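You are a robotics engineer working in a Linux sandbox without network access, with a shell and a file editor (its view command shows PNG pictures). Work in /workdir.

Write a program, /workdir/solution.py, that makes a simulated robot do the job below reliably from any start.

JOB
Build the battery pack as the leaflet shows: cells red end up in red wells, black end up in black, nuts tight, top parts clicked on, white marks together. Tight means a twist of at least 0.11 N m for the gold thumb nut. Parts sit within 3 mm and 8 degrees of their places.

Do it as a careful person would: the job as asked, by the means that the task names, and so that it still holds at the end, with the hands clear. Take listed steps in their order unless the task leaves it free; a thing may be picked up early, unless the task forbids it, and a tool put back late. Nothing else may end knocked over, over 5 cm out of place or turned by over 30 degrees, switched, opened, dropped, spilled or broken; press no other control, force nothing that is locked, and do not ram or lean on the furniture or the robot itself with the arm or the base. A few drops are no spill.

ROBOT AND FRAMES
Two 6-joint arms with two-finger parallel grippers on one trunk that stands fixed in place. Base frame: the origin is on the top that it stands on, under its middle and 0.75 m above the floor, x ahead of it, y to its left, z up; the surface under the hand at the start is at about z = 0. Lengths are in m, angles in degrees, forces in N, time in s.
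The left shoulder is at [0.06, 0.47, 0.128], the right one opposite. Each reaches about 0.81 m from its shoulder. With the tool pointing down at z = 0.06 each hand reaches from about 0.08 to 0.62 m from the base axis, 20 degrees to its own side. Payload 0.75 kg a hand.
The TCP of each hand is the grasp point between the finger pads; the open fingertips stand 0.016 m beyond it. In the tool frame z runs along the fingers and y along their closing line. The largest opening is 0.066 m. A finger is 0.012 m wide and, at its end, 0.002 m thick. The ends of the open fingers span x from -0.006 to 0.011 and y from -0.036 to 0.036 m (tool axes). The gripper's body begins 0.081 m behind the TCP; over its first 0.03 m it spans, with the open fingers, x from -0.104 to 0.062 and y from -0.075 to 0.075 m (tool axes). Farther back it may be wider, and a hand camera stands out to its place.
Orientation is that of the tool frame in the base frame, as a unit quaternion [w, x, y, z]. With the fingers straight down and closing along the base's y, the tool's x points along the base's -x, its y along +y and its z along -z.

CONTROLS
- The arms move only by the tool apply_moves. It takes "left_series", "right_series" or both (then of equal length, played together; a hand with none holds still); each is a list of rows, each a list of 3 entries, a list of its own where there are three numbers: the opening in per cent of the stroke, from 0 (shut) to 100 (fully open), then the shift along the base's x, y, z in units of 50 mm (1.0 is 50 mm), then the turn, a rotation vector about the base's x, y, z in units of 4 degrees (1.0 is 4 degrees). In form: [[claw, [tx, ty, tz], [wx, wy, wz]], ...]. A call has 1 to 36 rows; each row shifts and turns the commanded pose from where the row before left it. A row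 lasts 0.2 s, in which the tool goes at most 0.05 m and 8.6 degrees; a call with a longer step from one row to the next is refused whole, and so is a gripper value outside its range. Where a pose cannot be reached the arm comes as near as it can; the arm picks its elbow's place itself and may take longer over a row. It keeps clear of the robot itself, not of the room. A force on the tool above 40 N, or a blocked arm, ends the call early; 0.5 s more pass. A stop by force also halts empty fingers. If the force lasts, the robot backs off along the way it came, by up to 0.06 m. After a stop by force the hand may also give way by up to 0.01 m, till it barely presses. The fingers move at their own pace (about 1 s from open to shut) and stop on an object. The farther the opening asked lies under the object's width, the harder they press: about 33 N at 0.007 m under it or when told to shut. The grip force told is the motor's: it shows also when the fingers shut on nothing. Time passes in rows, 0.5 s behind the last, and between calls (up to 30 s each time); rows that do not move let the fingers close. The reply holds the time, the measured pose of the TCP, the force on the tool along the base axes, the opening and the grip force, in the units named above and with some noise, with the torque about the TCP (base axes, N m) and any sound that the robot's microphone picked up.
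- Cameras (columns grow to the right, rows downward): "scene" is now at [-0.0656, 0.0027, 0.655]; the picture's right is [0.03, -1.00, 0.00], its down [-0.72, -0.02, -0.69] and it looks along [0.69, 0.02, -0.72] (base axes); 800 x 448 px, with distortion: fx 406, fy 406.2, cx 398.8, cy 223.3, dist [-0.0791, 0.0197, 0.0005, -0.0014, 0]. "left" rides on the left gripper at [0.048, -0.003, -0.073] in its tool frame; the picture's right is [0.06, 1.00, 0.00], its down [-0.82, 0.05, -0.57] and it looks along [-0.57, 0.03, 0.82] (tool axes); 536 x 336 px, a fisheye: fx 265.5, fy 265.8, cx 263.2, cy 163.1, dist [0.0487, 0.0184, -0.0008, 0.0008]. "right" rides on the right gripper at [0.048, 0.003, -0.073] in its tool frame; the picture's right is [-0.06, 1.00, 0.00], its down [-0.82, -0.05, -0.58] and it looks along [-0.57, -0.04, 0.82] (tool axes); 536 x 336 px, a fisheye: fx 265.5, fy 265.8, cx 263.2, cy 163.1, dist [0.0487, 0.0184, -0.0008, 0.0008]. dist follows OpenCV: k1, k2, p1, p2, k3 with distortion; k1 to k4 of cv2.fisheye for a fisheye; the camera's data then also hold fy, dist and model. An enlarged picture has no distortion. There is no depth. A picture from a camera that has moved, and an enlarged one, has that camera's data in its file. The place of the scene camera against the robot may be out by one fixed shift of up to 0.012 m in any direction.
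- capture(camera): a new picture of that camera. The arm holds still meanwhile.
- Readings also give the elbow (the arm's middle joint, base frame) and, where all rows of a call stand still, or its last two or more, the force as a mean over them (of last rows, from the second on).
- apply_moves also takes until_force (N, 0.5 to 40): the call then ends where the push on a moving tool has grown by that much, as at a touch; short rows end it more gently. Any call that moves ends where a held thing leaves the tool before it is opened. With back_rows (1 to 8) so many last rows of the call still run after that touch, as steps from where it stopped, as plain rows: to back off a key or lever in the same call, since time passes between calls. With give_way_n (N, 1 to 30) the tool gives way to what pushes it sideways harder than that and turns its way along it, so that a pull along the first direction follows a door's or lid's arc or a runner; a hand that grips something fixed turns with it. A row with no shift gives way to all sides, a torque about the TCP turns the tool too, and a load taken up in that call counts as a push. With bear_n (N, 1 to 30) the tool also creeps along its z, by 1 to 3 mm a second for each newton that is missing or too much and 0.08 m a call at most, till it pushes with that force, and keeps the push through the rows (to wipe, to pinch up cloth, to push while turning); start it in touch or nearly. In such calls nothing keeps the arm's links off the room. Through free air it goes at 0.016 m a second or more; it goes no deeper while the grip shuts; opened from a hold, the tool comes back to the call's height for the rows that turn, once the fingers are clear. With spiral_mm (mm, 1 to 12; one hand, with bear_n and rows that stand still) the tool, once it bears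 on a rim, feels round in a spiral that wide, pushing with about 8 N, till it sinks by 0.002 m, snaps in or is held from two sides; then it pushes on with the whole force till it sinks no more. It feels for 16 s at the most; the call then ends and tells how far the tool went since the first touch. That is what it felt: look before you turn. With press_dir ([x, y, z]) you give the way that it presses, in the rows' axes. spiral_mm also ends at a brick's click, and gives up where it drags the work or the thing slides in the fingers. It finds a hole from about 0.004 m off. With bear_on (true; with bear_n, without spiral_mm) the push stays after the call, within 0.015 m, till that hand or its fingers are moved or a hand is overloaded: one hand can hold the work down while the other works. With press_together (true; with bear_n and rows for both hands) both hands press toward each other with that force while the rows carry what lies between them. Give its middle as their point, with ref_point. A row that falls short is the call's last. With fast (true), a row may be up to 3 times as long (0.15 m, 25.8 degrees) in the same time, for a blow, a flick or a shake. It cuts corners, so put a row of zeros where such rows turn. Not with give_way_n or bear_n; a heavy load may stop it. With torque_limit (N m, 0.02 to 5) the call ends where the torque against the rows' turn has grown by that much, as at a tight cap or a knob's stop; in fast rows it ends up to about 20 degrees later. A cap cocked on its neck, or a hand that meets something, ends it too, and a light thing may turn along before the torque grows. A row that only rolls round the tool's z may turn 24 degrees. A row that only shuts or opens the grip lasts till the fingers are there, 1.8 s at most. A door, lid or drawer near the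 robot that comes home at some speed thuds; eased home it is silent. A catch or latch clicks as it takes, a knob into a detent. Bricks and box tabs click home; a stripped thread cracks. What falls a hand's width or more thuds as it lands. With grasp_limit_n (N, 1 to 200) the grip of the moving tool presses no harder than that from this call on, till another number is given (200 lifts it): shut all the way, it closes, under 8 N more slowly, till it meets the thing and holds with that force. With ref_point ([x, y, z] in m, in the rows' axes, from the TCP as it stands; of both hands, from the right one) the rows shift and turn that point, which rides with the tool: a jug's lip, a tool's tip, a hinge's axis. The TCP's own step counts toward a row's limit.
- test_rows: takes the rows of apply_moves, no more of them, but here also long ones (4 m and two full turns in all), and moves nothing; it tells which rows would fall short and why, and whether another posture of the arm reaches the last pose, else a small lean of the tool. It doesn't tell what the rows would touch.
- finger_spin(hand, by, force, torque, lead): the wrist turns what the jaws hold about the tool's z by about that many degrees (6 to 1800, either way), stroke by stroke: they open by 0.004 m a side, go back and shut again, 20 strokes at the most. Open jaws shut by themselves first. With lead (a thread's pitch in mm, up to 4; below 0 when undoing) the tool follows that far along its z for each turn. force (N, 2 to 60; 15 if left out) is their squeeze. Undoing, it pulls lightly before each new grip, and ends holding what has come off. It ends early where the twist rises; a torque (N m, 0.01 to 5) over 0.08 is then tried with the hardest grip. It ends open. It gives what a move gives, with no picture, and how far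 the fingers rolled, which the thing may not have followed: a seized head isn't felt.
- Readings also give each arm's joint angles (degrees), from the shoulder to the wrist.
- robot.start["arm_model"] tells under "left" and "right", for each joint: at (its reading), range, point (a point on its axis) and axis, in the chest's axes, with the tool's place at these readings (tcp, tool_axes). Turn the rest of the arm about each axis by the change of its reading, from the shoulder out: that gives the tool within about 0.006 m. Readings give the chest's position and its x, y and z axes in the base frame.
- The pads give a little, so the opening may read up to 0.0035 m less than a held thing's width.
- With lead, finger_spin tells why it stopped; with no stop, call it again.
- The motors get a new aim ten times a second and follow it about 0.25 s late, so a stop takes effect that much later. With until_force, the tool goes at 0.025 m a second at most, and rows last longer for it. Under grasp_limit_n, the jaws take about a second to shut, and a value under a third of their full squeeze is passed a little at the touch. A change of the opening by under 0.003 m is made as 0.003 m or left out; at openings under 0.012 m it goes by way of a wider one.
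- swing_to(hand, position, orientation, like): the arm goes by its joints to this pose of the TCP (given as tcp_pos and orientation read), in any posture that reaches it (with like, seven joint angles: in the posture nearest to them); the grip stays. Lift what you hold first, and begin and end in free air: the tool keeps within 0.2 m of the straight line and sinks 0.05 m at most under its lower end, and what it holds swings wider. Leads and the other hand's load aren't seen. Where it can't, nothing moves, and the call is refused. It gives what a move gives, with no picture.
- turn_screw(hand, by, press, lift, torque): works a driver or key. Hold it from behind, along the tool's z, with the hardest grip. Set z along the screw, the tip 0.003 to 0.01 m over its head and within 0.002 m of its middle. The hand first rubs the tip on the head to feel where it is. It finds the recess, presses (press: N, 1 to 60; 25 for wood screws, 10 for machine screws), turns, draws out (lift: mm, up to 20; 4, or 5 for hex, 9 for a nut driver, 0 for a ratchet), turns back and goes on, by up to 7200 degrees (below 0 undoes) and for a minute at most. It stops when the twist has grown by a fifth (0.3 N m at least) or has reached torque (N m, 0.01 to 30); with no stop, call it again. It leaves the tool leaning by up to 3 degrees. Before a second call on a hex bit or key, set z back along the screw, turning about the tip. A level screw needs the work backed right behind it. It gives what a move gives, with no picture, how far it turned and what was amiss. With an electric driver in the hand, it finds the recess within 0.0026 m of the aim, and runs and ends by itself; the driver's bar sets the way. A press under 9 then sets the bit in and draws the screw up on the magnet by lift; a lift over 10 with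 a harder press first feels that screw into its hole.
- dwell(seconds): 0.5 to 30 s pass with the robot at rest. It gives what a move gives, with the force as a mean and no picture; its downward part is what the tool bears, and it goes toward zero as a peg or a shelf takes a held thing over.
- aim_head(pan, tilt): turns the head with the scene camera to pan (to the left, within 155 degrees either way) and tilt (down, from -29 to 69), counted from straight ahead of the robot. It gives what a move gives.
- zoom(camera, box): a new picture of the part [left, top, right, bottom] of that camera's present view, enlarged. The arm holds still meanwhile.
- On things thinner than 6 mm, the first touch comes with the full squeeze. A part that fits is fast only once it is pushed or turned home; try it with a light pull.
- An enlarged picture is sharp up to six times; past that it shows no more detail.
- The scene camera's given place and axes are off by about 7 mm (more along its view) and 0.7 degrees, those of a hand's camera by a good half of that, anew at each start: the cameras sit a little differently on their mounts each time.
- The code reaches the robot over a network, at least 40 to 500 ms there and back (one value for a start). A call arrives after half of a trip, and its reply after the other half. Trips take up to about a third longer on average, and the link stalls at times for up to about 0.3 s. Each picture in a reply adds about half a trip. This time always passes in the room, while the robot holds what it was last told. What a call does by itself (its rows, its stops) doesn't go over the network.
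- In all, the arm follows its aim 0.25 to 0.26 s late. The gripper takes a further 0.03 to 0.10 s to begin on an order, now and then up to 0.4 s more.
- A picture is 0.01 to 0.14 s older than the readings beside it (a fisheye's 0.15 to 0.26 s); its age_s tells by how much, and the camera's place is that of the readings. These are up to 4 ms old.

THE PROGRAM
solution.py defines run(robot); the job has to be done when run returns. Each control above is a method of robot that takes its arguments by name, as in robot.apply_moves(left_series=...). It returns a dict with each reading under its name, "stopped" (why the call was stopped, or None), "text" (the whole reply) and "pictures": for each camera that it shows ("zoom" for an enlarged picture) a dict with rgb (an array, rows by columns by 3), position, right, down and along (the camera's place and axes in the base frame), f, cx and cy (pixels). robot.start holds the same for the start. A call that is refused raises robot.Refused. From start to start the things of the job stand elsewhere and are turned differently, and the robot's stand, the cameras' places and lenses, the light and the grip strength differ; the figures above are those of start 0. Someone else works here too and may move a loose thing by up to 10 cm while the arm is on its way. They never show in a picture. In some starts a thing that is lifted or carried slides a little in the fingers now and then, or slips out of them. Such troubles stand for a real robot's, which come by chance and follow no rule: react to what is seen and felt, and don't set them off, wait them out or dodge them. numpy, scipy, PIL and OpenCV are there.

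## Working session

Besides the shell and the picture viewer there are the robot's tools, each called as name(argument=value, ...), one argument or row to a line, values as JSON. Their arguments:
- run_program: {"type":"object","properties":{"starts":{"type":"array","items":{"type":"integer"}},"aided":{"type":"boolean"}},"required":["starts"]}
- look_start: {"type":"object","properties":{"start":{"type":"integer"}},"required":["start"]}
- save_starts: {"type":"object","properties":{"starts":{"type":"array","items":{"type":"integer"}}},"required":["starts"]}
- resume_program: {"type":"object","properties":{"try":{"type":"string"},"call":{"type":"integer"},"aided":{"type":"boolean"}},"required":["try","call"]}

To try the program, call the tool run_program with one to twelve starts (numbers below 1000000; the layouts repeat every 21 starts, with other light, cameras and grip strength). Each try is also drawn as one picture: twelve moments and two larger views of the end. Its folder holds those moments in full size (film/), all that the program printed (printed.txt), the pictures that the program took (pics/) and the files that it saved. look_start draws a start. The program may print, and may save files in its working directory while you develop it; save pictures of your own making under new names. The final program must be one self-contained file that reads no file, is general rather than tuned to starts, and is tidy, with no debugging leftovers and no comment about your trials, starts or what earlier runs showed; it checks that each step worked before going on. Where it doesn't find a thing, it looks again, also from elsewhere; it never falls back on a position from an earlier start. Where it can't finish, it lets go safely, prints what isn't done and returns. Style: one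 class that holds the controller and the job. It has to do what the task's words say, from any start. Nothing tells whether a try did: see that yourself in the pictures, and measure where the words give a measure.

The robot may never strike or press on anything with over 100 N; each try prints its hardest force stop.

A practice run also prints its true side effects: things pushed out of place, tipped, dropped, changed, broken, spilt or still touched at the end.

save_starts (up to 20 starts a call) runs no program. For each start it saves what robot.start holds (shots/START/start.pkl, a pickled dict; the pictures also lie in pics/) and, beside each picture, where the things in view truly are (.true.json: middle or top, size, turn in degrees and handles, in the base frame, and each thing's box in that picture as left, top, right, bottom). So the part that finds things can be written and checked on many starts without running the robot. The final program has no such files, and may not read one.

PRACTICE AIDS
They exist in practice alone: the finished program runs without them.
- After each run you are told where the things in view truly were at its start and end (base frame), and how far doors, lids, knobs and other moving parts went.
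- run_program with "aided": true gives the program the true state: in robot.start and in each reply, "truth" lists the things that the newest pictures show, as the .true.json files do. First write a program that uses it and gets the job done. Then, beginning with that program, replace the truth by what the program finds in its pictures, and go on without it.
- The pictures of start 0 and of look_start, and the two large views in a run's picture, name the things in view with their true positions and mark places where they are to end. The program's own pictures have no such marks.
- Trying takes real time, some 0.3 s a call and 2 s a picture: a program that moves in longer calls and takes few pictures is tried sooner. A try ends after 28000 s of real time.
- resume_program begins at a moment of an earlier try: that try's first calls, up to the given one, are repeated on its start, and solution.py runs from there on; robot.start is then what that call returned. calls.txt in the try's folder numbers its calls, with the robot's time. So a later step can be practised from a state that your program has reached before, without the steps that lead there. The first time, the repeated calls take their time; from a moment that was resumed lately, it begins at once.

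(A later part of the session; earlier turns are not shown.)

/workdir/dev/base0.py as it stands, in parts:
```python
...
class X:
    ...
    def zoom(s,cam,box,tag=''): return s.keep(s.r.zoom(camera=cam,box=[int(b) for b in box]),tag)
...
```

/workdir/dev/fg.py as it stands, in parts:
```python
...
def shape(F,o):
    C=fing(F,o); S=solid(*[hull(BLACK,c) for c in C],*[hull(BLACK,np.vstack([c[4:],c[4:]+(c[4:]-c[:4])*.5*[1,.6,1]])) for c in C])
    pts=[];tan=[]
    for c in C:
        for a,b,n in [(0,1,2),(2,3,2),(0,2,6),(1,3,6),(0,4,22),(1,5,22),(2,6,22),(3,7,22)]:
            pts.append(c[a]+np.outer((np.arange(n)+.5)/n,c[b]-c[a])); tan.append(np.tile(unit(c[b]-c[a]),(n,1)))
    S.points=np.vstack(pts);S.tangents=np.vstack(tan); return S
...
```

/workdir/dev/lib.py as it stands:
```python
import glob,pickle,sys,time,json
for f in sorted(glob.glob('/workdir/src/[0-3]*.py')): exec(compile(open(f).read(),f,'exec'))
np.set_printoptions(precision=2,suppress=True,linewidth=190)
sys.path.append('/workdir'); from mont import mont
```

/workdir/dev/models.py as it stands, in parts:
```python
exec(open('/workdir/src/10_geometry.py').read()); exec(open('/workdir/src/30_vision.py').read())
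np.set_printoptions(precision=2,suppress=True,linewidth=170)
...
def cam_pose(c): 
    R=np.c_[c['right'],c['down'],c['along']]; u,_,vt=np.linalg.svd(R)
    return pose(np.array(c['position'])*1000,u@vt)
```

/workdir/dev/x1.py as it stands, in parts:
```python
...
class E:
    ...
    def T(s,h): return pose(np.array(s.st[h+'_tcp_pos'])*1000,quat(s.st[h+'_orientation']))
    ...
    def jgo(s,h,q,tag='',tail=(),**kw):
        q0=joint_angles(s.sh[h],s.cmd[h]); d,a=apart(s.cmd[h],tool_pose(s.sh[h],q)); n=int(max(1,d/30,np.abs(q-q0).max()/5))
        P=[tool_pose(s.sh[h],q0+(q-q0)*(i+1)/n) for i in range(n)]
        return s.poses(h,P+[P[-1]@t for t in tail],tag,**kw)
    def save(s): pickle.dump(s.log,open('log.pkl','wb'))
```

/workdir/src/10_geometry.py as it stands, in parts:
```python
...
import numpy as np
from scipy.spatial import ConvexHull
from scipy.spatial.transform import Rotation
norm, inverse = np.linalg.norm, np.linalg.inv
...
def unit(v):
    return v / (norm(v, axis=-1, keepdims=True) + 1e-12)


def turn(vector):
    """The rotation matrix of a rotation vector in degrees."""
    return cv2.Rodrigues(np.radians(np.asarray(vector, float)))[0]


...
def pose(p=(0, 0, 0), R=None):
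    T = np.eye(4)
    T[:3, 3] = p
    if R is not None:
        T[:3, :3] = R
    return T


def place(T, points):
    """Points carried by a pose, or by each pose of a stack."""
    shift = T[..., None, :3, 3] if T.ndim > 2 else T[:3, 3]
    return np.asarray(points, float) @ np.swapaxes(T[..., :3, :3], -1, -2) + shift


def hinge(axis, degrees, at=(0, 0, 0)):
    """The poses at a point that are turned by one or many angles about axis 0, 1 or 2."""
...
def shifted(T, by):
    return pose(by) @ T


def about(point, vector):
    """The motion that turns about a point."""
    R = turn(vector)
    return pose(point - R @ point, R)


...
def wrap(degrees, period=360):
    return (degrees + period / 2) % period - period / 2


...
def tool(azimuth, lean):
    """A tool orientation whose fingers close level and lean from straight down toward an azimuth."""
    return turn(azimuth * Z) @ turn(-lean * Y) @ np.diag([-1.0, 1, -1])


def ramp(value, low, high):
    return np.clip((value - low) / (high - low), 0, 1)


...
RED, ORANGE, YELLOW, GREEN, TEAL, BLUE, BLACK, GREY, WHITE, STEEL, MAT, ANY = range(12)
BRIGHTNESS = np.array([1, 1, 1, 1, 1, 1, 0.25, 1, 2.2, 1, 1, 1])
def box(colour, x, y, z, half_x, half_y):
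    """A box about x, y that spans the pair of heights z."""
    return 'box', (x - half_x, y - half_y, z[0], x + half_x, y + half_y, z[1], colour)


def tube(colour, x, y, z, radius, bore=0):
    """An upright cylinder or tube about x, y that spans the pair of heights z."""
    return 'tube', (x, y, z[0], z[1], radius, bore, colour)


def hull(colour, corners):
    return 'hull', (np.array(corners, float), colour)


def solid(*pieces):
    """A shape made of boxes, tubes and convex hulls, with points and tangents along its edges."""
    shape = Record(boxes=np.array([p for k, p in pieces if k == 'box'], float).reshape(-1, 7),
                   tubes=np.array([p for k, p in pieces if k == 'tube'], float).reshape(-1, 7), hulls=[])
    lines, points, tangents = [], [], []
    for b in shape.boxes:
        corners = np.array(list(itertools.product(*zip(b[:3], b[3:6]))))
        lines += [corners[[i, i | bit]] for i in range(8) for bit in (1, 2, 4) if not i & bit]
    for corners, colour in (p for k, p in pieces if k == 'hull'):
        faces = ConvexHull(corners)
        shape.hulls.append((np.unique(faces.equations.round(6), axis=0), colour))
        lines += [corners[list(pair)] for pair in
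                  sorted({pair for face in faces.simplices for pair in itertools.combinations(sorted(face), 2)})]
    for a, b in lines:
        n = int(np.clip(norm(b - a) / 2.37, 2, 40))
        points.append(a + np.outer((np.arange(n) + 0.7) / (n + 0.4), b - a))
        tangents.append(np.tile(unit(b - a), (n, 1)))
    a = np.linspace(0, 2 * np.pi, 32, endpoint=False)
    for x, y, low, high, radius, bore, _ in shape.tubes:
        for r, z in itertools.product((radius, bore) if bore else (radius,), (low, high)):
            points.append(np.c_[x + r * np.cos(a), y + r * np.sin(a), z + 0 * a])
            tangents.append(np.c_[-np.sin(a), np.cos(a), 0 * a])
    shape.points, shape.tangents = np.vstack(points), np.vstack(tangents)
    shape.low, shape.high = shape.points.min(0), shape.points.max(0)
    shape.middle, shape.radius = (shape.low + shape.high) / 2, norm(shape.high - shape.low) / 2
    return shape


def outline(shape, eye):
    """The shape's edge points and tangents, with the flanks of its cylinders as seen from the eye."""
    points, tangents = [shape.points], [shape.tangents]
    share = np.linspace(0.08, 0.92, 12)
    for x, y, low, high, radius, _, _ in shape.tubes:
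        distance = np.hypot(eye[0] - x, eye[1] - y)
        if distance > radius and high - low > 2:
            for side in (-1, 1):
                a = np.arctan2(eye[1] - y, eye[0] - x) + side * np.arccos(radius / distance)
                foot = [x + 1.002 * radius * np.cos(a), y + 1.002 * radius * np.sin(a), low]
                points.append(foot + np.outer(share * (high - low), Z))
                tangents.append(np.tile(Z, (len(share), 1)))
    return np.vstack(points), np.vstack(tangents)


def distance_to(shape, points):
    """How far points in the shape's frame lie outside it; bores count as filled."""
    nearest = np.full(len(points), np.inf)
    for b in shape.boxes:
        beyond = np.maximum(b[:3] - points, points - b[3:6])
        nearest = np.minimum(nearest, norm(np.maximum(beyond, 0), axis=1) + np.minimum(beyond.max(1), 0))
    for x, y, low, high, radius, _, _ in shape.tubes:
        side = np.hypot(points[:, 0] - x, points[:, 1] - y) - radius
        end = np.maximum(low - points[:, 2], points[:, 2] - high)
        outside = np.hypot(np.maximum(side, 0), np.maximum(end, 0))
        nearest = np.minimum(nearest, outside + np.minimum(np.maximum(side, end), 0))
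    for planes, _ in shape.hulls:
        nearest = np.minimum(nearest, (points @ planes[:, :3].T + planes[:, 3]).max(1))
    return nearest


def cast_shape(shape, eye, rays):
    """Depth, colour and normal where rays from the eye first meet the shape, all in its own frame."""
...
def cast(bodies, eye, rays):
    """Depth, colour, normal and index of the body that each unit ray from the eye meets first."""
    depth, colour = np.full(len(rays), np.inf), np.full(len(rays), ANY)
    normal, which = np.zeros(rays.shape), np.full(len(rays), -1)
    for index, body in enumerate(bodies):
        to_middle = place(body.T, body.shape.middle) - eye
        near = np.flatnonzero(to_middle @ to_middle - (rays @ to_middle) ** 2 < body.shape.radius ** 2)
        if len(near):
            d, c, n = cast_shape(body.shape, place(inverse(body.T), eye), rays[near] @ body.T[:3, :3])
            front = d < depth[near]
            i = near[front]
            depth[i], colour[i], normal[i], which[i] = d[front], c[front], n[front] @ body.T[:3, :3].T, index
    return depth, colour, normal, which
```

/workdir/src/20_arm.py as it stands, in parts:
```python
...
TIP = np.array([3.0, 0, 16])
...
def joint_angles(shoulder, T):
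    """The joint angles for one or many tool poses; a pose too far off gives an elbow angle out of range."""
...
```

```bash
cd /workdir; python3 - <<'EOF'
s=open('src/10_geometry.py').read()
s=s.replace('''    """How far points in the shape's frame lie outside it; bores count as filled."""''','''    """How far points in the shape's frame lie outside it."""''')
s=s.replace('''    for x, y, low, high, radius, _, _ in shape.tubes:
        side = np.hypot(points[:, 0] - x, points[:, 1] - y) - radius
''','''    for x, y, low, high, radius, bore, _ in shape.tubes:
        out = np.hypot(points[:, 0] - x, points[:, 1] - y)
        side = np.maximum(out - radius, bore - out) if bore else out - radius
''')
s=s.replace('''def solid(*pieces):
    """A shape made of boxes, tubes and convex hulls, with points and tangents along its edges."""''','''def frame(colour, x, y, z, half_x, half_y, wall):
    """The four walls of a rectangular socket."""
    return ([box(colour, x + s * (half_x - wall / 2), y, z, wall / 2, half_y) for s in (-1, 1)]
            + [box(colour, x, y + s * (half_y - wall / 2), z, half_x, wall / 2) for s in (-1, 1)])


def solid(*pieces):
    """A shape made of boxes, tubes and convex hulls, with points and tangents along its edges."""''')
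s=s.replace('''def outline(shape, eye):''','''def thinned(points, spacing):
    return points[np.unique(points // spacing, axis=0, return_index=True)[1]]


def skin(shape, spacing):
    """Points spread over the surface of a shape made of boxes."""
    points = []
    for b in shape.boxes:
        lines = [np.linspace(low, high, int((high - low) / spacing) + 2) for low, high in zip(b[:3], b[3:6])]
        grid = np.stack(np.meshgrid(*lines), -1).reshape(-1, 3)
        points.append(grid[((grid == b[:3]) | (grid == b[3:6])).any(1)])
    return np.vstack(points)


def body(shape, T, **more):
    return Record(shape=shape, T=T, **more)


def middle(thing):
    return place(thing.T, thing.shape.middle)


def gaps(points, bodies, within=40):
    """How far each point lies from the nearest of the bodies, up to a limit."""
    flat = points.reshape(-1, 3)
    nearest = np.full(len(flat), float(within))
    low, high = flat.min(0), flat.max(0)
    for thing in bodies:
        if norm(middle(thing) - np.clip(middle(thing), low, high)) < thing.shape.radius + within:
            local = place(inverse(thing.T), flat)
            near = np.flatnonzero(((local > thing.shape.low - within) & (local < thing.shape.high + within)).all(1))
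            nearest[near] = np.minimum(nearest[near], distance_to(thing.shape, local[near]))
    return nearest.reshape(points.shape[:-1])


def outline(shape, eye):''')
s=s.replace('''    for index, body in enumerate(bodies):
        to_middle = place(body.T, body.shape.middle) - eye
        near = np.flatnonzero(to_middle @ to_middle - (rays @ to_middle) ** 2 < body.shape.radius ** 2)
        if len(near):
            d, c, n = cast_shape(body.shape, place(inverse(body.T), eye), rays[near] @ body.T[:3, :3])
            front = d < depth[near]
            i = near[front]
            depth[i], colour[i], normal[i], which[i] = d[front], c[front], n[front] @ body.T[:3, :3].T, index''','''    for index, thing in enumerate(bodies):
        to_middle = middle(thing) - eye
        near = np.flatnonzero(to_middle @ to_middle - (rays @ to_middle) ** 2 < thing.shape.radius ** 2)
        if len(near):
            d, c, n = cast_shape(thing.shape, place(inverse(thing.T), eye), rays[near] @ thing.T[:3, :3])
            front = d < depth[near]
            i = near[front]
            depth[i], colour[i], normal[i], which[i] = d[front], c[front], n[front] @ thing.T[:3, :3].T, index''')
open('src/10_geometry.py','w').write(s)
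EOF
cat > src/25_parts.py <<'EOF'
# ---------------------------------------------------------------- the kit

WELLS = [(x, y, RED if (x > 0) == (y == 0) else BLACK) for x in (16.5, -16.5) for y in (38, 0, -38)]
POSTS = (78, -78)
TRAY_FLOOR, WELL_FLOOR, SPACER_SEAT, COVER_SEAT, STUD_TOP = 5, 12, 56, 93, 107
CELL_LENGTH, COVER_THICKNESS = 65, 4
STUD_AT, SOCKET_AT, FRAME_AT = (12, 40), (-12, 16), (0, -27)

HOLDER = solid(*[tube(colour, x, y, (WELL_FLOOR, 26), 13.45, 9.6) for x, y, colour in WELLS],
               *[tube(WHITE, x, y, (WELL_FLOOR - 0.2, WELL_FLOOR + 0.1), 6) for x, y, _ in WELLS],
               *[tube(BLACK, 0, y, (WELL_FLOOR, SPACER_SEAT), 8.3) for y in POSTS],
               *[tube(BLACK, 0, y, (SPACER_SEAT, COVER_SEAT), 5) for y in POSTS],
               *[tube(STEEL, 0, y, (COVER_SEAT, STUD_TOP), 2.4) for y in POSTS],
               box(YELLOW, 34.3, 75.2, (WELL_FLOOR, 20), 7.6, 9), box(WHITE, 38, 0, (WELL_FLOOR, 12.2), 4.6, 35))
HOLDER_PLATE = solid(box(GREY, 0, 0, (0, WELL_FLOOR), 45, 95))
TRAY = solid(box(GREY, 0, 0, (-TRAY_FLOOR, 0), 140, 420), *frame(GREY, 0, 0, (0, 4.4), 140, 420, 3.8),
             *[tube(GREY, x, y, (0, 14), 12.9, 10.5) for x in (25, 85) for y in (-170, -225, -280)],
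             *[box(GREY, -75, -250 + y, (0, 11.5), 34.7, 3.7) for y in (-55, 55)],
             *[box(GREY, -80, 250 + y, (0, 11.5), 32.5, 3.7) for y in (-55, 55)],
             box(GREY, 0, 250, (0, 8.4), 5.5, 17))
BENCH = solid(box(MAT, -150, 0, (-TRAY_FLOOR - 30, -TRAY_FLOOR), 340, 700))

LEAFLET_FOOT = solid(box(WHITE, 0, 0, (0, 2), 96, 168))
LEAFLET_SHEET = solid(hull(WHITE, [(x + dx, y, z) for x, z in ((96, 8), (-20, 265)) for dx in (0, -3)
                                   for y in (-210, 210)]))
LEAFLET_RIBS = solid(hull(ANY, [(x, y, z) for x, z in ((90, 2), (-85, 2), (0, 200)) for y in (-125, 125)]))

UPRIGHT, INVERTED, ON_SIDE, ON_EDGE = np.eye(3), turn(180 * X), turn(90 * Y), turn(90 * X)
SPINS = np.arange(0, 360, 15)
LEANS = np.arange(-175, 181, 5)


def grasps(point, width, azimuths, cost=0.0, leans=LEANS, deeper=0.0):
    """Grasps with the fingertips' middle at a point of the part, for each azimuth and lean of the tool."""
    found = []
    for azimuth, lean in itertools.product(azimuths, leans):
        ahead = deeper * np.sin(np.radians(lean)) * turn(azimuth * Z) @ X
        found.append(Record(T=pose(point + ahead, tool(azimuth, lean)) @ pose(-TIP), width=width, cost=cost))
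    return found


def kind(name, shape, colours, spins, rests, holds, gates, push):
    """A kind of part.

    colours mark it in a picture, spins are the turns that leave it alike and rests its ways to lie;
    gates are the heights over its seat at which it meets something, and push is the force that seats it.
    """
    return Record(name=name, shape=shape, colours=colours, spins=hinge(2, np.array(spins)), round=len(spins) > 2,
                  rests=rests, grasps=holds, gates=gates, push=push, points=thinned(shape.points, 5))


FROM_ABOVE, FROM_BELOW = LEANS[np.abs(LEANS) <= 90], LEANS[np.abs(LEANS) >= 90]
ALONG_X, ALONG_Y = (0, 180), (90, 270)

CELL = kind('cell', solid(tube(BLACK, 0, 0, (0, 11.3), 9), tube(TEAL, 0, 0, (11.3, 52.7), 9),
                          tube(RED, 0, 0, (52.7, CELL_LENGTH), 9), tube(STEEL, 0, 0, (CELL_LENGTH, 65.2), 4.2)),
            [TEAL], SPINS, [UPRIGHT, INVERTED, ON_SIDE],
            grasps(np.array([0, 0, 51]), 18, [0], 0, FROM_ABOVE, 2.5) +
            grasps(np.array([0, 0, 14]), 18, [0], 0, FROM_BELOW, 2.5), [14], 10)
SPACER = kind('spacer frame', solid(*[tube(WHITE, x, y, (0, 10), 12.85, 9.6) for x, y, _ in WELLS],
                                    *[tube(WHITE, 0, y, (0, 10), 10.5, 5.6) for y in POSTS],
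                                    box(WHITE, 0, 0, (0, 10), 4, 70),
                                    *[box(WHITE, x, y, (3, 10), 2.6, 8) for x in (-16.5, 16.5) for y in (-19, 19)]),
              [WHITE], (0, 180), [UPRIGHT],
              grasps(np.array([0, 0, 3]), 58.7, ALONG_Y, 0, FROM_ABOVE, 2) +
              grasps(np.array([0, -78, 3]), 21, range(30, 151, 15), 4, FROM_ABOVE, 2) +
              grasps(np.array([0, -78, 3]), 21, range(210, 331, 15), 4, FROM_ABOVE, 2), [51, 37, 21], 6)
LINK = kind('link', solid(*[tube(ORANGE, x, 0, (0, 10), 12.45) for x in (-16.5, 16.5)],
                          box(ORANGE, 0, 0, (7, 10), 16.5, 9), box(ORANGE, 0, 0, (10, 22), 16, 5.9)),
            [ORANGE], (0, 180), [UPRIGHT, INVERTED, ON_EDGE],
            grasps(np.array([0, 0, 15]), 12, [0], 0, FROM_ABOVE) +
            grasps(np.array([0, 0, 15.5]), 32, [90], 0.5, FROM_ABOVE, 1) +
            grasps(np.array([0, 0, 5]), 58, [90], 2, LEANS), [6], 8)
COVER = kind('cover', solid(box(BLUE, 0, 0, (0, COVER_THICKNESS), 27.8, 91.9),
                            *[tube(BLACK, 0, y, (3.9, 4.05), 3.3) for y in POSTS],
                            tube(YELLOW, *STUD_AT, (4, 13.3), 5.4), box(GREEN, *SOCKET_AT, (4, 12), 5.4, 17.1),
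                            *frame(BLACK, *FRAME_AT, (4, 9.3), 12.8, 20.8, 2.4),
                            box(WHITE, 17.1, FRAME_AT[1], (4, 4.2), 2.2, 6)),
             [BLUE], (0,), [UPRIGHT, INVERTED],
             grasps(np.array([0, 0, 1.5]), 56, ALONG_Y, 0, LEANS) +
             [g for y in (-30, 30) for g in grasps(np.array([0, y, 1.5]), 56, ALONG_Y, 2, LEANS)], [14], 5)
NUT = kind('nut', solid(tube(YELLOW, 0, 0, (0, 5), 6.3), tube(YELLOW, 0, 0, (5, 14), 11, 2.7)),
           [YELLOW], SPINS, [UPRIGHT, INVERTED], grasps(np.array([0, 0, 8]), 22, [0], 0, LEANS, 2), [10], 3)
CAP = kind('cap', solid(tube(YELLOW, 0, 0, (0, 15.5), 8.8)),
           [YELLOW], SPINS, [UPRIGHT, ON_SIDE], grasps(np.array([0, 0, 8]), 17.6, [0], 0, LEANS, 2), [9.5], 28)
FUSE = kind('fuse', solid(box(GREEN, 0, 0, (9.8, 28), 3.8, 14), box(GREEN, 0, 0, (28, 31), 4.9, 14.6),
                          *[box(WHITE, 0, y, (0, 9.8), 0.4, 4.1) for y in (-8.5, 8.5)]),
            [GREEN], (0, 180), [turn(85 * Y), UPRIGHT],
            grasps(np.array([0, 0, 19]), 28, [0], 0.5, LEANS) +
            grasps(np.array([0, 0, 18]), 8, [90], 0, FROM_ABOVE), [8], 28)
MODULE = kind('module', solid(box(BLACK, 0, 0, (0, 10.2), 9.9, 18.1), box(RED, 0, 0, (10.2, 12), 12.55, 20.05),
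                              *[box(BLACK, -3, y, (12, 12.4), 5.3, 4.1) for y in (-12, 0, 12)],
                              box(WHITE, 9.9, 0, (12, 12.2), 2.1, 7)),
              [RED], (0,), [UPRIGHT, INVERTED],
              grasps(np.array([0, 0, 9.5]), 25, ALONG_Y, 0, LEANS) +
              grasps(np.array([0, 0, 9.5]), 40, ALONG_X, 0.3, LEANS), [5.5], 28)
KIT = [(COVER, 1), (CELL, 6), (SPACER, 1), (LINK, 3), (FUSE, 1), (MODULE, 1), (NUT, 2), (CAP, 1)]
EOF
cat > src/30_vision.py <<'EOF'
# ---------------------------------------------------------------- vision

def camera_pose(picture):
    u, _, vt = np.linalg.svd(np.column_stack([picture['right'], picture['down'], picture['along']]))
    return pose(1000 * np.array(picture['position']), u @ vt)


def lens_pixel(picture, point):
    """Where a point in the camera's frame shows in its distorted picture."""
    out = np.hypot(point[0], point[1]) + 1e-9
    k = picture['dist']
    r = np.arctan2(out, point[2]) if len(k) == 4 else min(out / max(point[2], 1e-9), 1.5)
    bent = r * (1 + k[0] * r ** 2 + k[1] * r ** 4)
    return np.array([picture['cx'], picture['cy']]) + picture['f'] * bent * point[:2] / out


def make_view(picture, T, scene):
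    """A pinhole picture of a scene from camera pose T, balanced so that the tray comes out mid grey."""
    rgb = picture['rgb'].astype(np.float32)
    view = Record(T=T, scene=scene, f=picture['f'], centre=np.array([picture['cx'], picture['cy']]),
                  size=np.array(rgb.shape[1::-1]), shares={})
    few = rgb[::4, ::4].reshape(-1, 3)
    value = few.max(1)
    grey = few[(value - few.min(1) < 0.17 * value) & (value > 62) & (value < 215)]
    if len(grey) > 0.03 * len(few):
        rgb *= 128 / np.median(grey, axis=0)
    view.rgb = cv2.GaussianBlur(rgb, (0, 0), 0.7)
    return view


def project(view, points):
    p = place(inverse(view.T), points)
    return view.centre + view.f * p[..., :2] / np.maximum(p[..., 2:], 1)


def sight(view, pixels):
    """The unit rays through pixels."""
    p = (np.asarray(pixels, float) - view.centre) / view.f
    return unit(np.concatenate([p, np.ones_like(p[..., :1])], -1)) @ view.T[:3, :3].T


def at_height(view, pixels, z):
    rays = sight(view, pixels)
    return view.T[:3, 3] + rays * (z - view.T[2, 3]) / np.minimum(rays[..., 2:], -1e-3)


def in_frame(view, pixels, margin=3):
    return ((pixels > margin) & (pixels < view.size - 1 - margin)).all(-1)


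def pixels_per_mm(view, point):
    return view.f / max((point - view.T[:3, 3]) @ view.T[:3, 2], 20)


def among(thing, things):
    return any(thing is other for other in things)


def colour_shares(rgb):
    """How well each pixel of a float image fits each colour class, from 0 to 1, along a new last axis."""
    hue, saturation, value = cv2.split(cv2.cvtColor(rgb, cv2.COLOR_RGB2HSV))
    lit = ramp(saturation * value, 8, 22)

    def vivid(centre, width, least):
        return ramp(np.abs(wrap(hue - centre)), width + 7, width) * ramp(saturation, least - 0.12, least + 0.05) * lit

    plain = 1 - ramp(saturation, 0.2, 0.38) * lit
    shares = [vivid(357, 11, 0.33), vivid(24, 8, 0.38), vivid(49, 9, 0.42), vivid(130, 14, 0.52),
              vivid(187, 12, 0.45), vivid(226, 14, 0.35), plain * ramp(value, 115, 70),
              plain * ramp(value, 20, 45) * ramp(value, 225, 180), plain * ramp(value, 85, 165), plain,
              vivid(150, 18, 0.18), np.ones_like(hue)]
    return np.stack(shares, -1)


def coarse_shares(view, cell):
    """The colour shares of the view in square cells of so many pixels, with a stricter white."""
    if cell not in view.shares:
        width, height = view.size // cell
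        small = cv2.resize(view.rgb[:height * cell, :width * cell], (width, height), interpolation=cv2.INTER_AREA)
        shares = colour_shares(small).astype(np.float32)
        shares[..., WHITE] *= ramp(small.max(2), 145, 180)
        view.shares[cell] = shares
    return view.shares[cell]


def visible_edges(view, thing):
    """The body's edge points that the view should show, with what it should show to either side of them."""
    eye = view.T[:3, 3]
    local, tangents = outline(thing.shape, place(inverse(thing.T), eye))
    points = place(thing.T, local)
    pixels = project(view, points)
    index = np.flatnonzero(in_frame(view, pixels, 6) & ((points - eye) @ view.T[:3, 2] > 25))
    distance = norm(points[index] - eye, axis=1)
    index = index[cast(view.scene, eye, unit(points[index] - eye))[0] > distance - 0.5]
    along = unit(project(view, points[index] + 0.1 * tangents[index] @ thing.T[:3, :3].T) - pixels[index])
    across = along[:, ::-1] * [1, -1]
    slot = np.c_[pixels[index] // 5, np.abs(along[:, 0]) > 0.7]
    single = np.unique(slot, axis=0, return_index=True)[1]
    index, across = index[single], across[single]
    _, colours, normals, _ = cast(view.scene, eye, sight(view, np.vstack([pixels[index] + s * across for s in (-2, 2)])))
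    colours, normals = colours.reshape(2, -1), normals.reshape(2, -1, 3)
    shade = BRIGHTNESS[colours] * (0.5 + 0.5 * np.maximum(normals[..., 2], 0))
    alike = (normals[0] * normals[1]).sum(1) > 0.7
    creased = ~alike & (np.abs(shade[0] - shade[1]) > 0.15 * shade.max(0)) & (colours[0] != BLACK)
    keep = (colours[0] != colours[1]) | creased
    plain = np.isin(colours, (BLACK, GREY, WHITE)).all(0) | (colours[0] == colours[1])
    contrast = np.log(shade[1] / shade[0])
    rise = np.where(plain & (np.abs(contrast) > 0.3), np.sign(contrast), 0)
    return Record(local=local[index[keep]], across=across[keep], colours=colours[:, keep], rise=rise[keep])


def edge_scores(view, pixels, edges, reach):
    """How much the picture looks like each expected edge, at each whole step across it within reach."""
    steps = np.arange(-reach - 4, reach + 5)
    along = edges.across[:, ::-1] * [1, -1]
    grid = pixels[:, None] + steps[:, None] * edges.across[:, None]
    profile = sum(cv2.remap(view.rgb, (grid + s * along[:, None]).astype(np.float32), None, cv2.INTER_LINEAR,
                            borderMode=cv2.BORDER_REPLICATE) for s in (-1.3, 0, 1.3)) / 3
    change = (profile[:, 2:] - profile[:, :-2]) / 2
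    slope = norm(change, axis=2)
    shares = colour_shares(profile)
    rows = np.arange(len(pixels))
    before, after = shares[rows, 1:-7, edges.colours[0]], shares[rows, 7:-1, edges.colours[1]]
    swapped = shares[rows, 1:-7, edges.colours[1]] * shares[rows, 7:-1, edges.colours[0]]
    differ = ((edges.colours[0] != edges.colours[1]) & (edges.rise == 0))[:, None]
    inner = slope[:, 3:-3]
    score = inner / (inner + 6) * ramp(inner, 1.2, 2.5) * (0.12 + 0.88 * before) * (0.12 + 0.88 * after)
    score *= np.where(differ, 1 - 0.7 * swapped, 1) * (change[:, 3:-3].sum(2) * edges.rise[:, None] >= 0)
    return score, slope[:, 2:-2]


def find_edges(view, thing, reach):
    """The body's visible edge points, with where the picture shows each of them and how surely."""
    edges = visible_edges(view, thing)
    edges.pixels, edges.sure = project(view, place(thing.T, edges.local)), np.zeros(0)
    if len(edges.local):
        score, slope = edge_scores(view, edges.pixels, edges, reach)
        steps = np.arange(-reach, reach + 1)
        score = score * (slope[:, 1:-1] >= np.maximum(slope[:, :-2], slope[:, 2:]))
        best = (score * np.exp(-0.4 * (steps / reach) ** 2)).argmax(1)
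        rows = np.arange(len(best))
        a, b, c = (slope[rows, best + k] for k in range(3))
        offset = steps[best] + np.clip(0.5 * (a - c) / np.minimum(a - 2 * b + c, -1e-6), -0.5, 0.5)
        edges.pixels += offset[:, None] * edges.across
        edges.sure = np.where(score[rows, best] > 0.06, score[rows, best], 0)
    return edges


def edge_errors(view, thing, edges):
    return ((edges.pixels - project(view, place(thing.T, edges.local))) * edges.across).sum(1)


def agreement(views, thing):
    """The share of the body's expected edges that the views show, and the number of those expected."""
    hits = []
    for view in views:
        edges = find_edges(view, thing, 3)
        slack = np.clip(0.45 * pixels_per_mm(view, middle(thing)), 1.4, 2.5)
        hits += list((edges.sure > 0.12) & (np.abs(edge_errors(view, thing, edges)) < slack))
    return sum(hits) / (len(hits) + 2), len(hits)


def freedom(members, pivot, shift, twist):
    """One unknown motion of bodies or views, with its expected shift and twist about a pivot."""
    spread = np.r_[np.ones(3) * shift, np.ones(3) * twist]
    return Record(members=members, pivot=np.array(pivot, float), step=np.zeros(6), prior=np.diag(spread ** 2))


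def adjust(matches, freedoms, tolerance):
    """One robust least-squares step of the freedoms toward matched edge points."""
    H = block_diag(*[inverse(f.prior) for f in freedoms])
    g = -H @ np.concatenate([f.step for f in freedoms])
    for view, thing, edges in matches:
        points, error = place(thing.T, edges.local), edge_errors(view, thing, edges)
        seen = place(inverse(view.T), points)
        pull = np.c_[edges.across, -(edges.across * seen[:, :2]).sum(1) / seen[:, 2]]
        pull = (pull * view.f / seen[:, 2:]) @ view.T[:3, :3].T
        J = np.zeros((len(points), len(g)))
        for k, f in enumerate(freedoms):
            sign = among(thing, f.members) - among(view, f.members)
            if sign:
                J[:, 6 * k:6 * k + 6] = sign * np.c_[pull, np.radians(np.cross(points - f.pivot, pull))]
        weight = edges.sure / (1 + (error / tolerance) ** 2) ** 2
        weight *= 60 / (60 + weight.sum()) * 3 / max(tolerance, 1) ** 2
        H += J.T @ (weight[:, None] * J)
        g += J.T @ (weight * error)
    covariance = inverse(H)
    for k, (f, step) in enumerate(zip(freedoms, (covariance @ g).reshape(-1, 6))):
        motion = shifted(about(f.pivot, step[3:]), step[:3])
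        for member in f.members:
            member.T = motion @ member.T
        f.step, f.pivot = f.step + step, f.pivot + step[:3]
        f.doubt = covariance[6 * k:6 * k + 6, 6 * k:6 * k + 6]


def fit(pairs, freedoms, reaches=(12, 7, 4, 3)):
    """Moves the freedoms till the edges of each (view, body) pair lie on those of the picture."""
    for reach in reaches:
        matches = [(view, thing, find_edges(view, thing, reach)) for view, thing in pairs]
        for share in (0.6, 0.4, 0.3):
            adjust(matches, freedoms, share * reach)


def best_shift(view, bodies, reach):
    """The shift in pixels, within reach, that lays the bodies' colours best over the picture, and how well."""
    pixels = project(view, np.vstack([place(b.T, b.shape.points) for b in bodies]))
    low, high = np.maximum(pixels.min(0) - 12, 0), np.minimum(pixels.max(0) + 12, view.size - 1)
    if (high - low < 12).any():
        return np.zeros(2), 0.0
    cell = int(np.clip(np.sqrt(np.prod(high - low)) / 45, 2, 6))
    shares = coarse_shares(view, cell)
    low, high = (low // cell).astype(int), np.minimum(high // cell, np.array(shares.shape[1::-1]) - 1).astype(int)
    grid = np.stack(np.meshgrid(*map(np.arange, low, high + 1)), -1)
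    _, colour, _, which = cast(view.scene, view.T[:3, 3], sight(view, (grid.reshape(-1, 2) + 0.5) * cell - 0.5))
    colour, which = colour.reshape(grid.shape[:2]), which.reshape(grid.shape[:2])
    own = np.isin(which, [i for i, b in enumerate(view.scene) if among(b, bodies)])
    span = int(reach // cell) + 1
    total, area = np.zeros((2 * span + 1,) * 2, np.float32), 0
    for paint in (RED, ORANGE, YELLOW, GREEN, TEAL, BLUE, BLACK, WHITE):
        mask = (own & (colour == paint)).astype(np.float32)
        if mask.sum() > 3:
            rim = cv2.dilate(mask, np.ones((7, 7))) * (colour != paint) * (own | (colour != BLACK))
            worth = (0.4 if paint in (BLACK, WHITE) else 1) / np.sqrt(mask.sum())
            window = np.pad(shares[..., paint], span)[low[1]:high[1] + 2 * span + 1, low[0]:high[0] + 2 * span + 1]
            kernel = mask - rim * min(1, 0.8 * mask.sum() / (rim.sum() + 1))
            total += worth * cv2.matchTemplate(window, kernel.astype(np.float32), cv2.TM_CCORR)
            area += worth * mask.sum()
    if not area:
        return np.zeros(2), 0.0
    offsets = np.stack(np.meshgrid(*[np.arange(-span, span + 1)] * 2), -1) * cell
    total = total / area * (1 - 0.1 * (offsets ** 2).sum(-1) / reach ** 2)
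    best = np.unravel_index(total.argmax(), total.shape)
    return offsets[best].astype(float), float(total[best])


def rough_fit(groups, freedoms, reach):
    """Moves the freedoms till the colours of each (view, bodies) group lie over those of the picture."""
    matches = []
    for view, bodies in groups:
        edges = visible_edges(view, bodies[0])
        if len(edges.local) > 10:
            point = edges.local.mean(0)
            shift, score = best_shift(view, bodies, reach * pixels_per_mm(view, place(bodies[0].T, point)))
            if score > 0.25:
                pixel = project(view, place(bodies[0].T, point)) + shift
                matches.append((view, bodies[0], Record(local=np.array([point, point]), across=np.eye(2),
                                                        pixels=np.array([pixel, pixel]), sure=np.full(2, 600.0))))
    for _ in range(2):
        adjust(matches, freedoms, 30)


def stray_blobs(view, colour):
    """The middles and areas of the patches of a colour that the view's scene does not account for."""
    cell = 2
    mask = coarse_shares(view, cell)[..., colour] > 0.5
    rows, columns = np.nonzero(mask)
    pixels = (np.c_[columns, rows] + 0.5) * cell - 0.5
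    known = np.zeros(mask.shape, np.uint8)
    for nudge in ((0, 0), (3, 0), (-3, 0), (0, 3), (0, -3)):
        known[rows, columns] |= cast(view.scene, view.T[:3, 3], sight(view, pixels + nudge))[1] == colour
    mask = cv2.morphologyEx((mask & (known == 0)).astype(np.uint8), cv2.MORPH_OPEN, np.ones((2, 2)))
    count, labels = cv2.connectedComponents(cv2.dilate(mask, np.ones((5, 5))))
    patches = [np.argwhere((labels == k) & (mask > 0))[:, ::-1] for k in range(1, count)]
    return [((patch.mean(0) + 0.5) * cell - 0.5, len(patch) * cell ** 2) for patch in patches]
EOF
sed -i 's/^from scipy.spatial import ConvexHull/from scipy.linalg import block_diag\nfrom scipy.spatial import ConvexHull/' src/10_geometry.py
cat > dev/e5.py <<'EOF'
def run(robot):
    x=E(robot)
    for h,sg in (('left',1),('right',-1)):
        x.jgo(h,joint_angles(x.sh[h],pose([330,620*sg,260],tool(30*sg,0))),'park')
    x.keep(robot.aim_head(pan=0,tilt=52),'head'); lens=x.keep(robot.capture(camera='scene'),'scene')['pictures']['scene']
    def z(p,w,aspect,tag):
        c=place(inverse(camera_pose(lens)),p); px=lens_pixel(lens,c); half=np.array([1,aspect])*w/2*lens['f']/c[2]
        px=np.clip(px,half,[800,448]-half); x.keep(robot.zoom(camera='scene',box=[int(v) for v in np.r_[px-half,px+half]]),tag)
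    for y in (0,-350,350): z([480,y,20],500,.75,'tile')
    z([220,50,100],640,.75,'leaf')
    z([490,30,40],330,.75,'holder')
    h='left'; x.jgo(h,joint_angles(x.sh[h],pose([560,250,200],tool(-40,35))),'arm',tail=[np.eye(4)]*2)
    z([330,330,250],700,.9,'arm')
    x.save()
EOF
cat src/10_geometry.py src/20_arm.py src/30_vision.py dev/x1.py dev/e5.py > solution.py; python3 -c "
import sys,time; sys.path.append('/workdir/dev'); t=time.time()
from lib import *
print(time.time()-t,[(k.name,len(k.grasps),len(k.points)) for k,n in KIT])"
```

```text
0.7048277854919434 [('cover', 432, 219), ('cell', 74, 52), ('spacer frame', 740, 500), ('link', 146, 124), ('fuse', 109, 60), ('module', 288, 82), ('nut', 72, 52), ('cap', 72, 24)]
```

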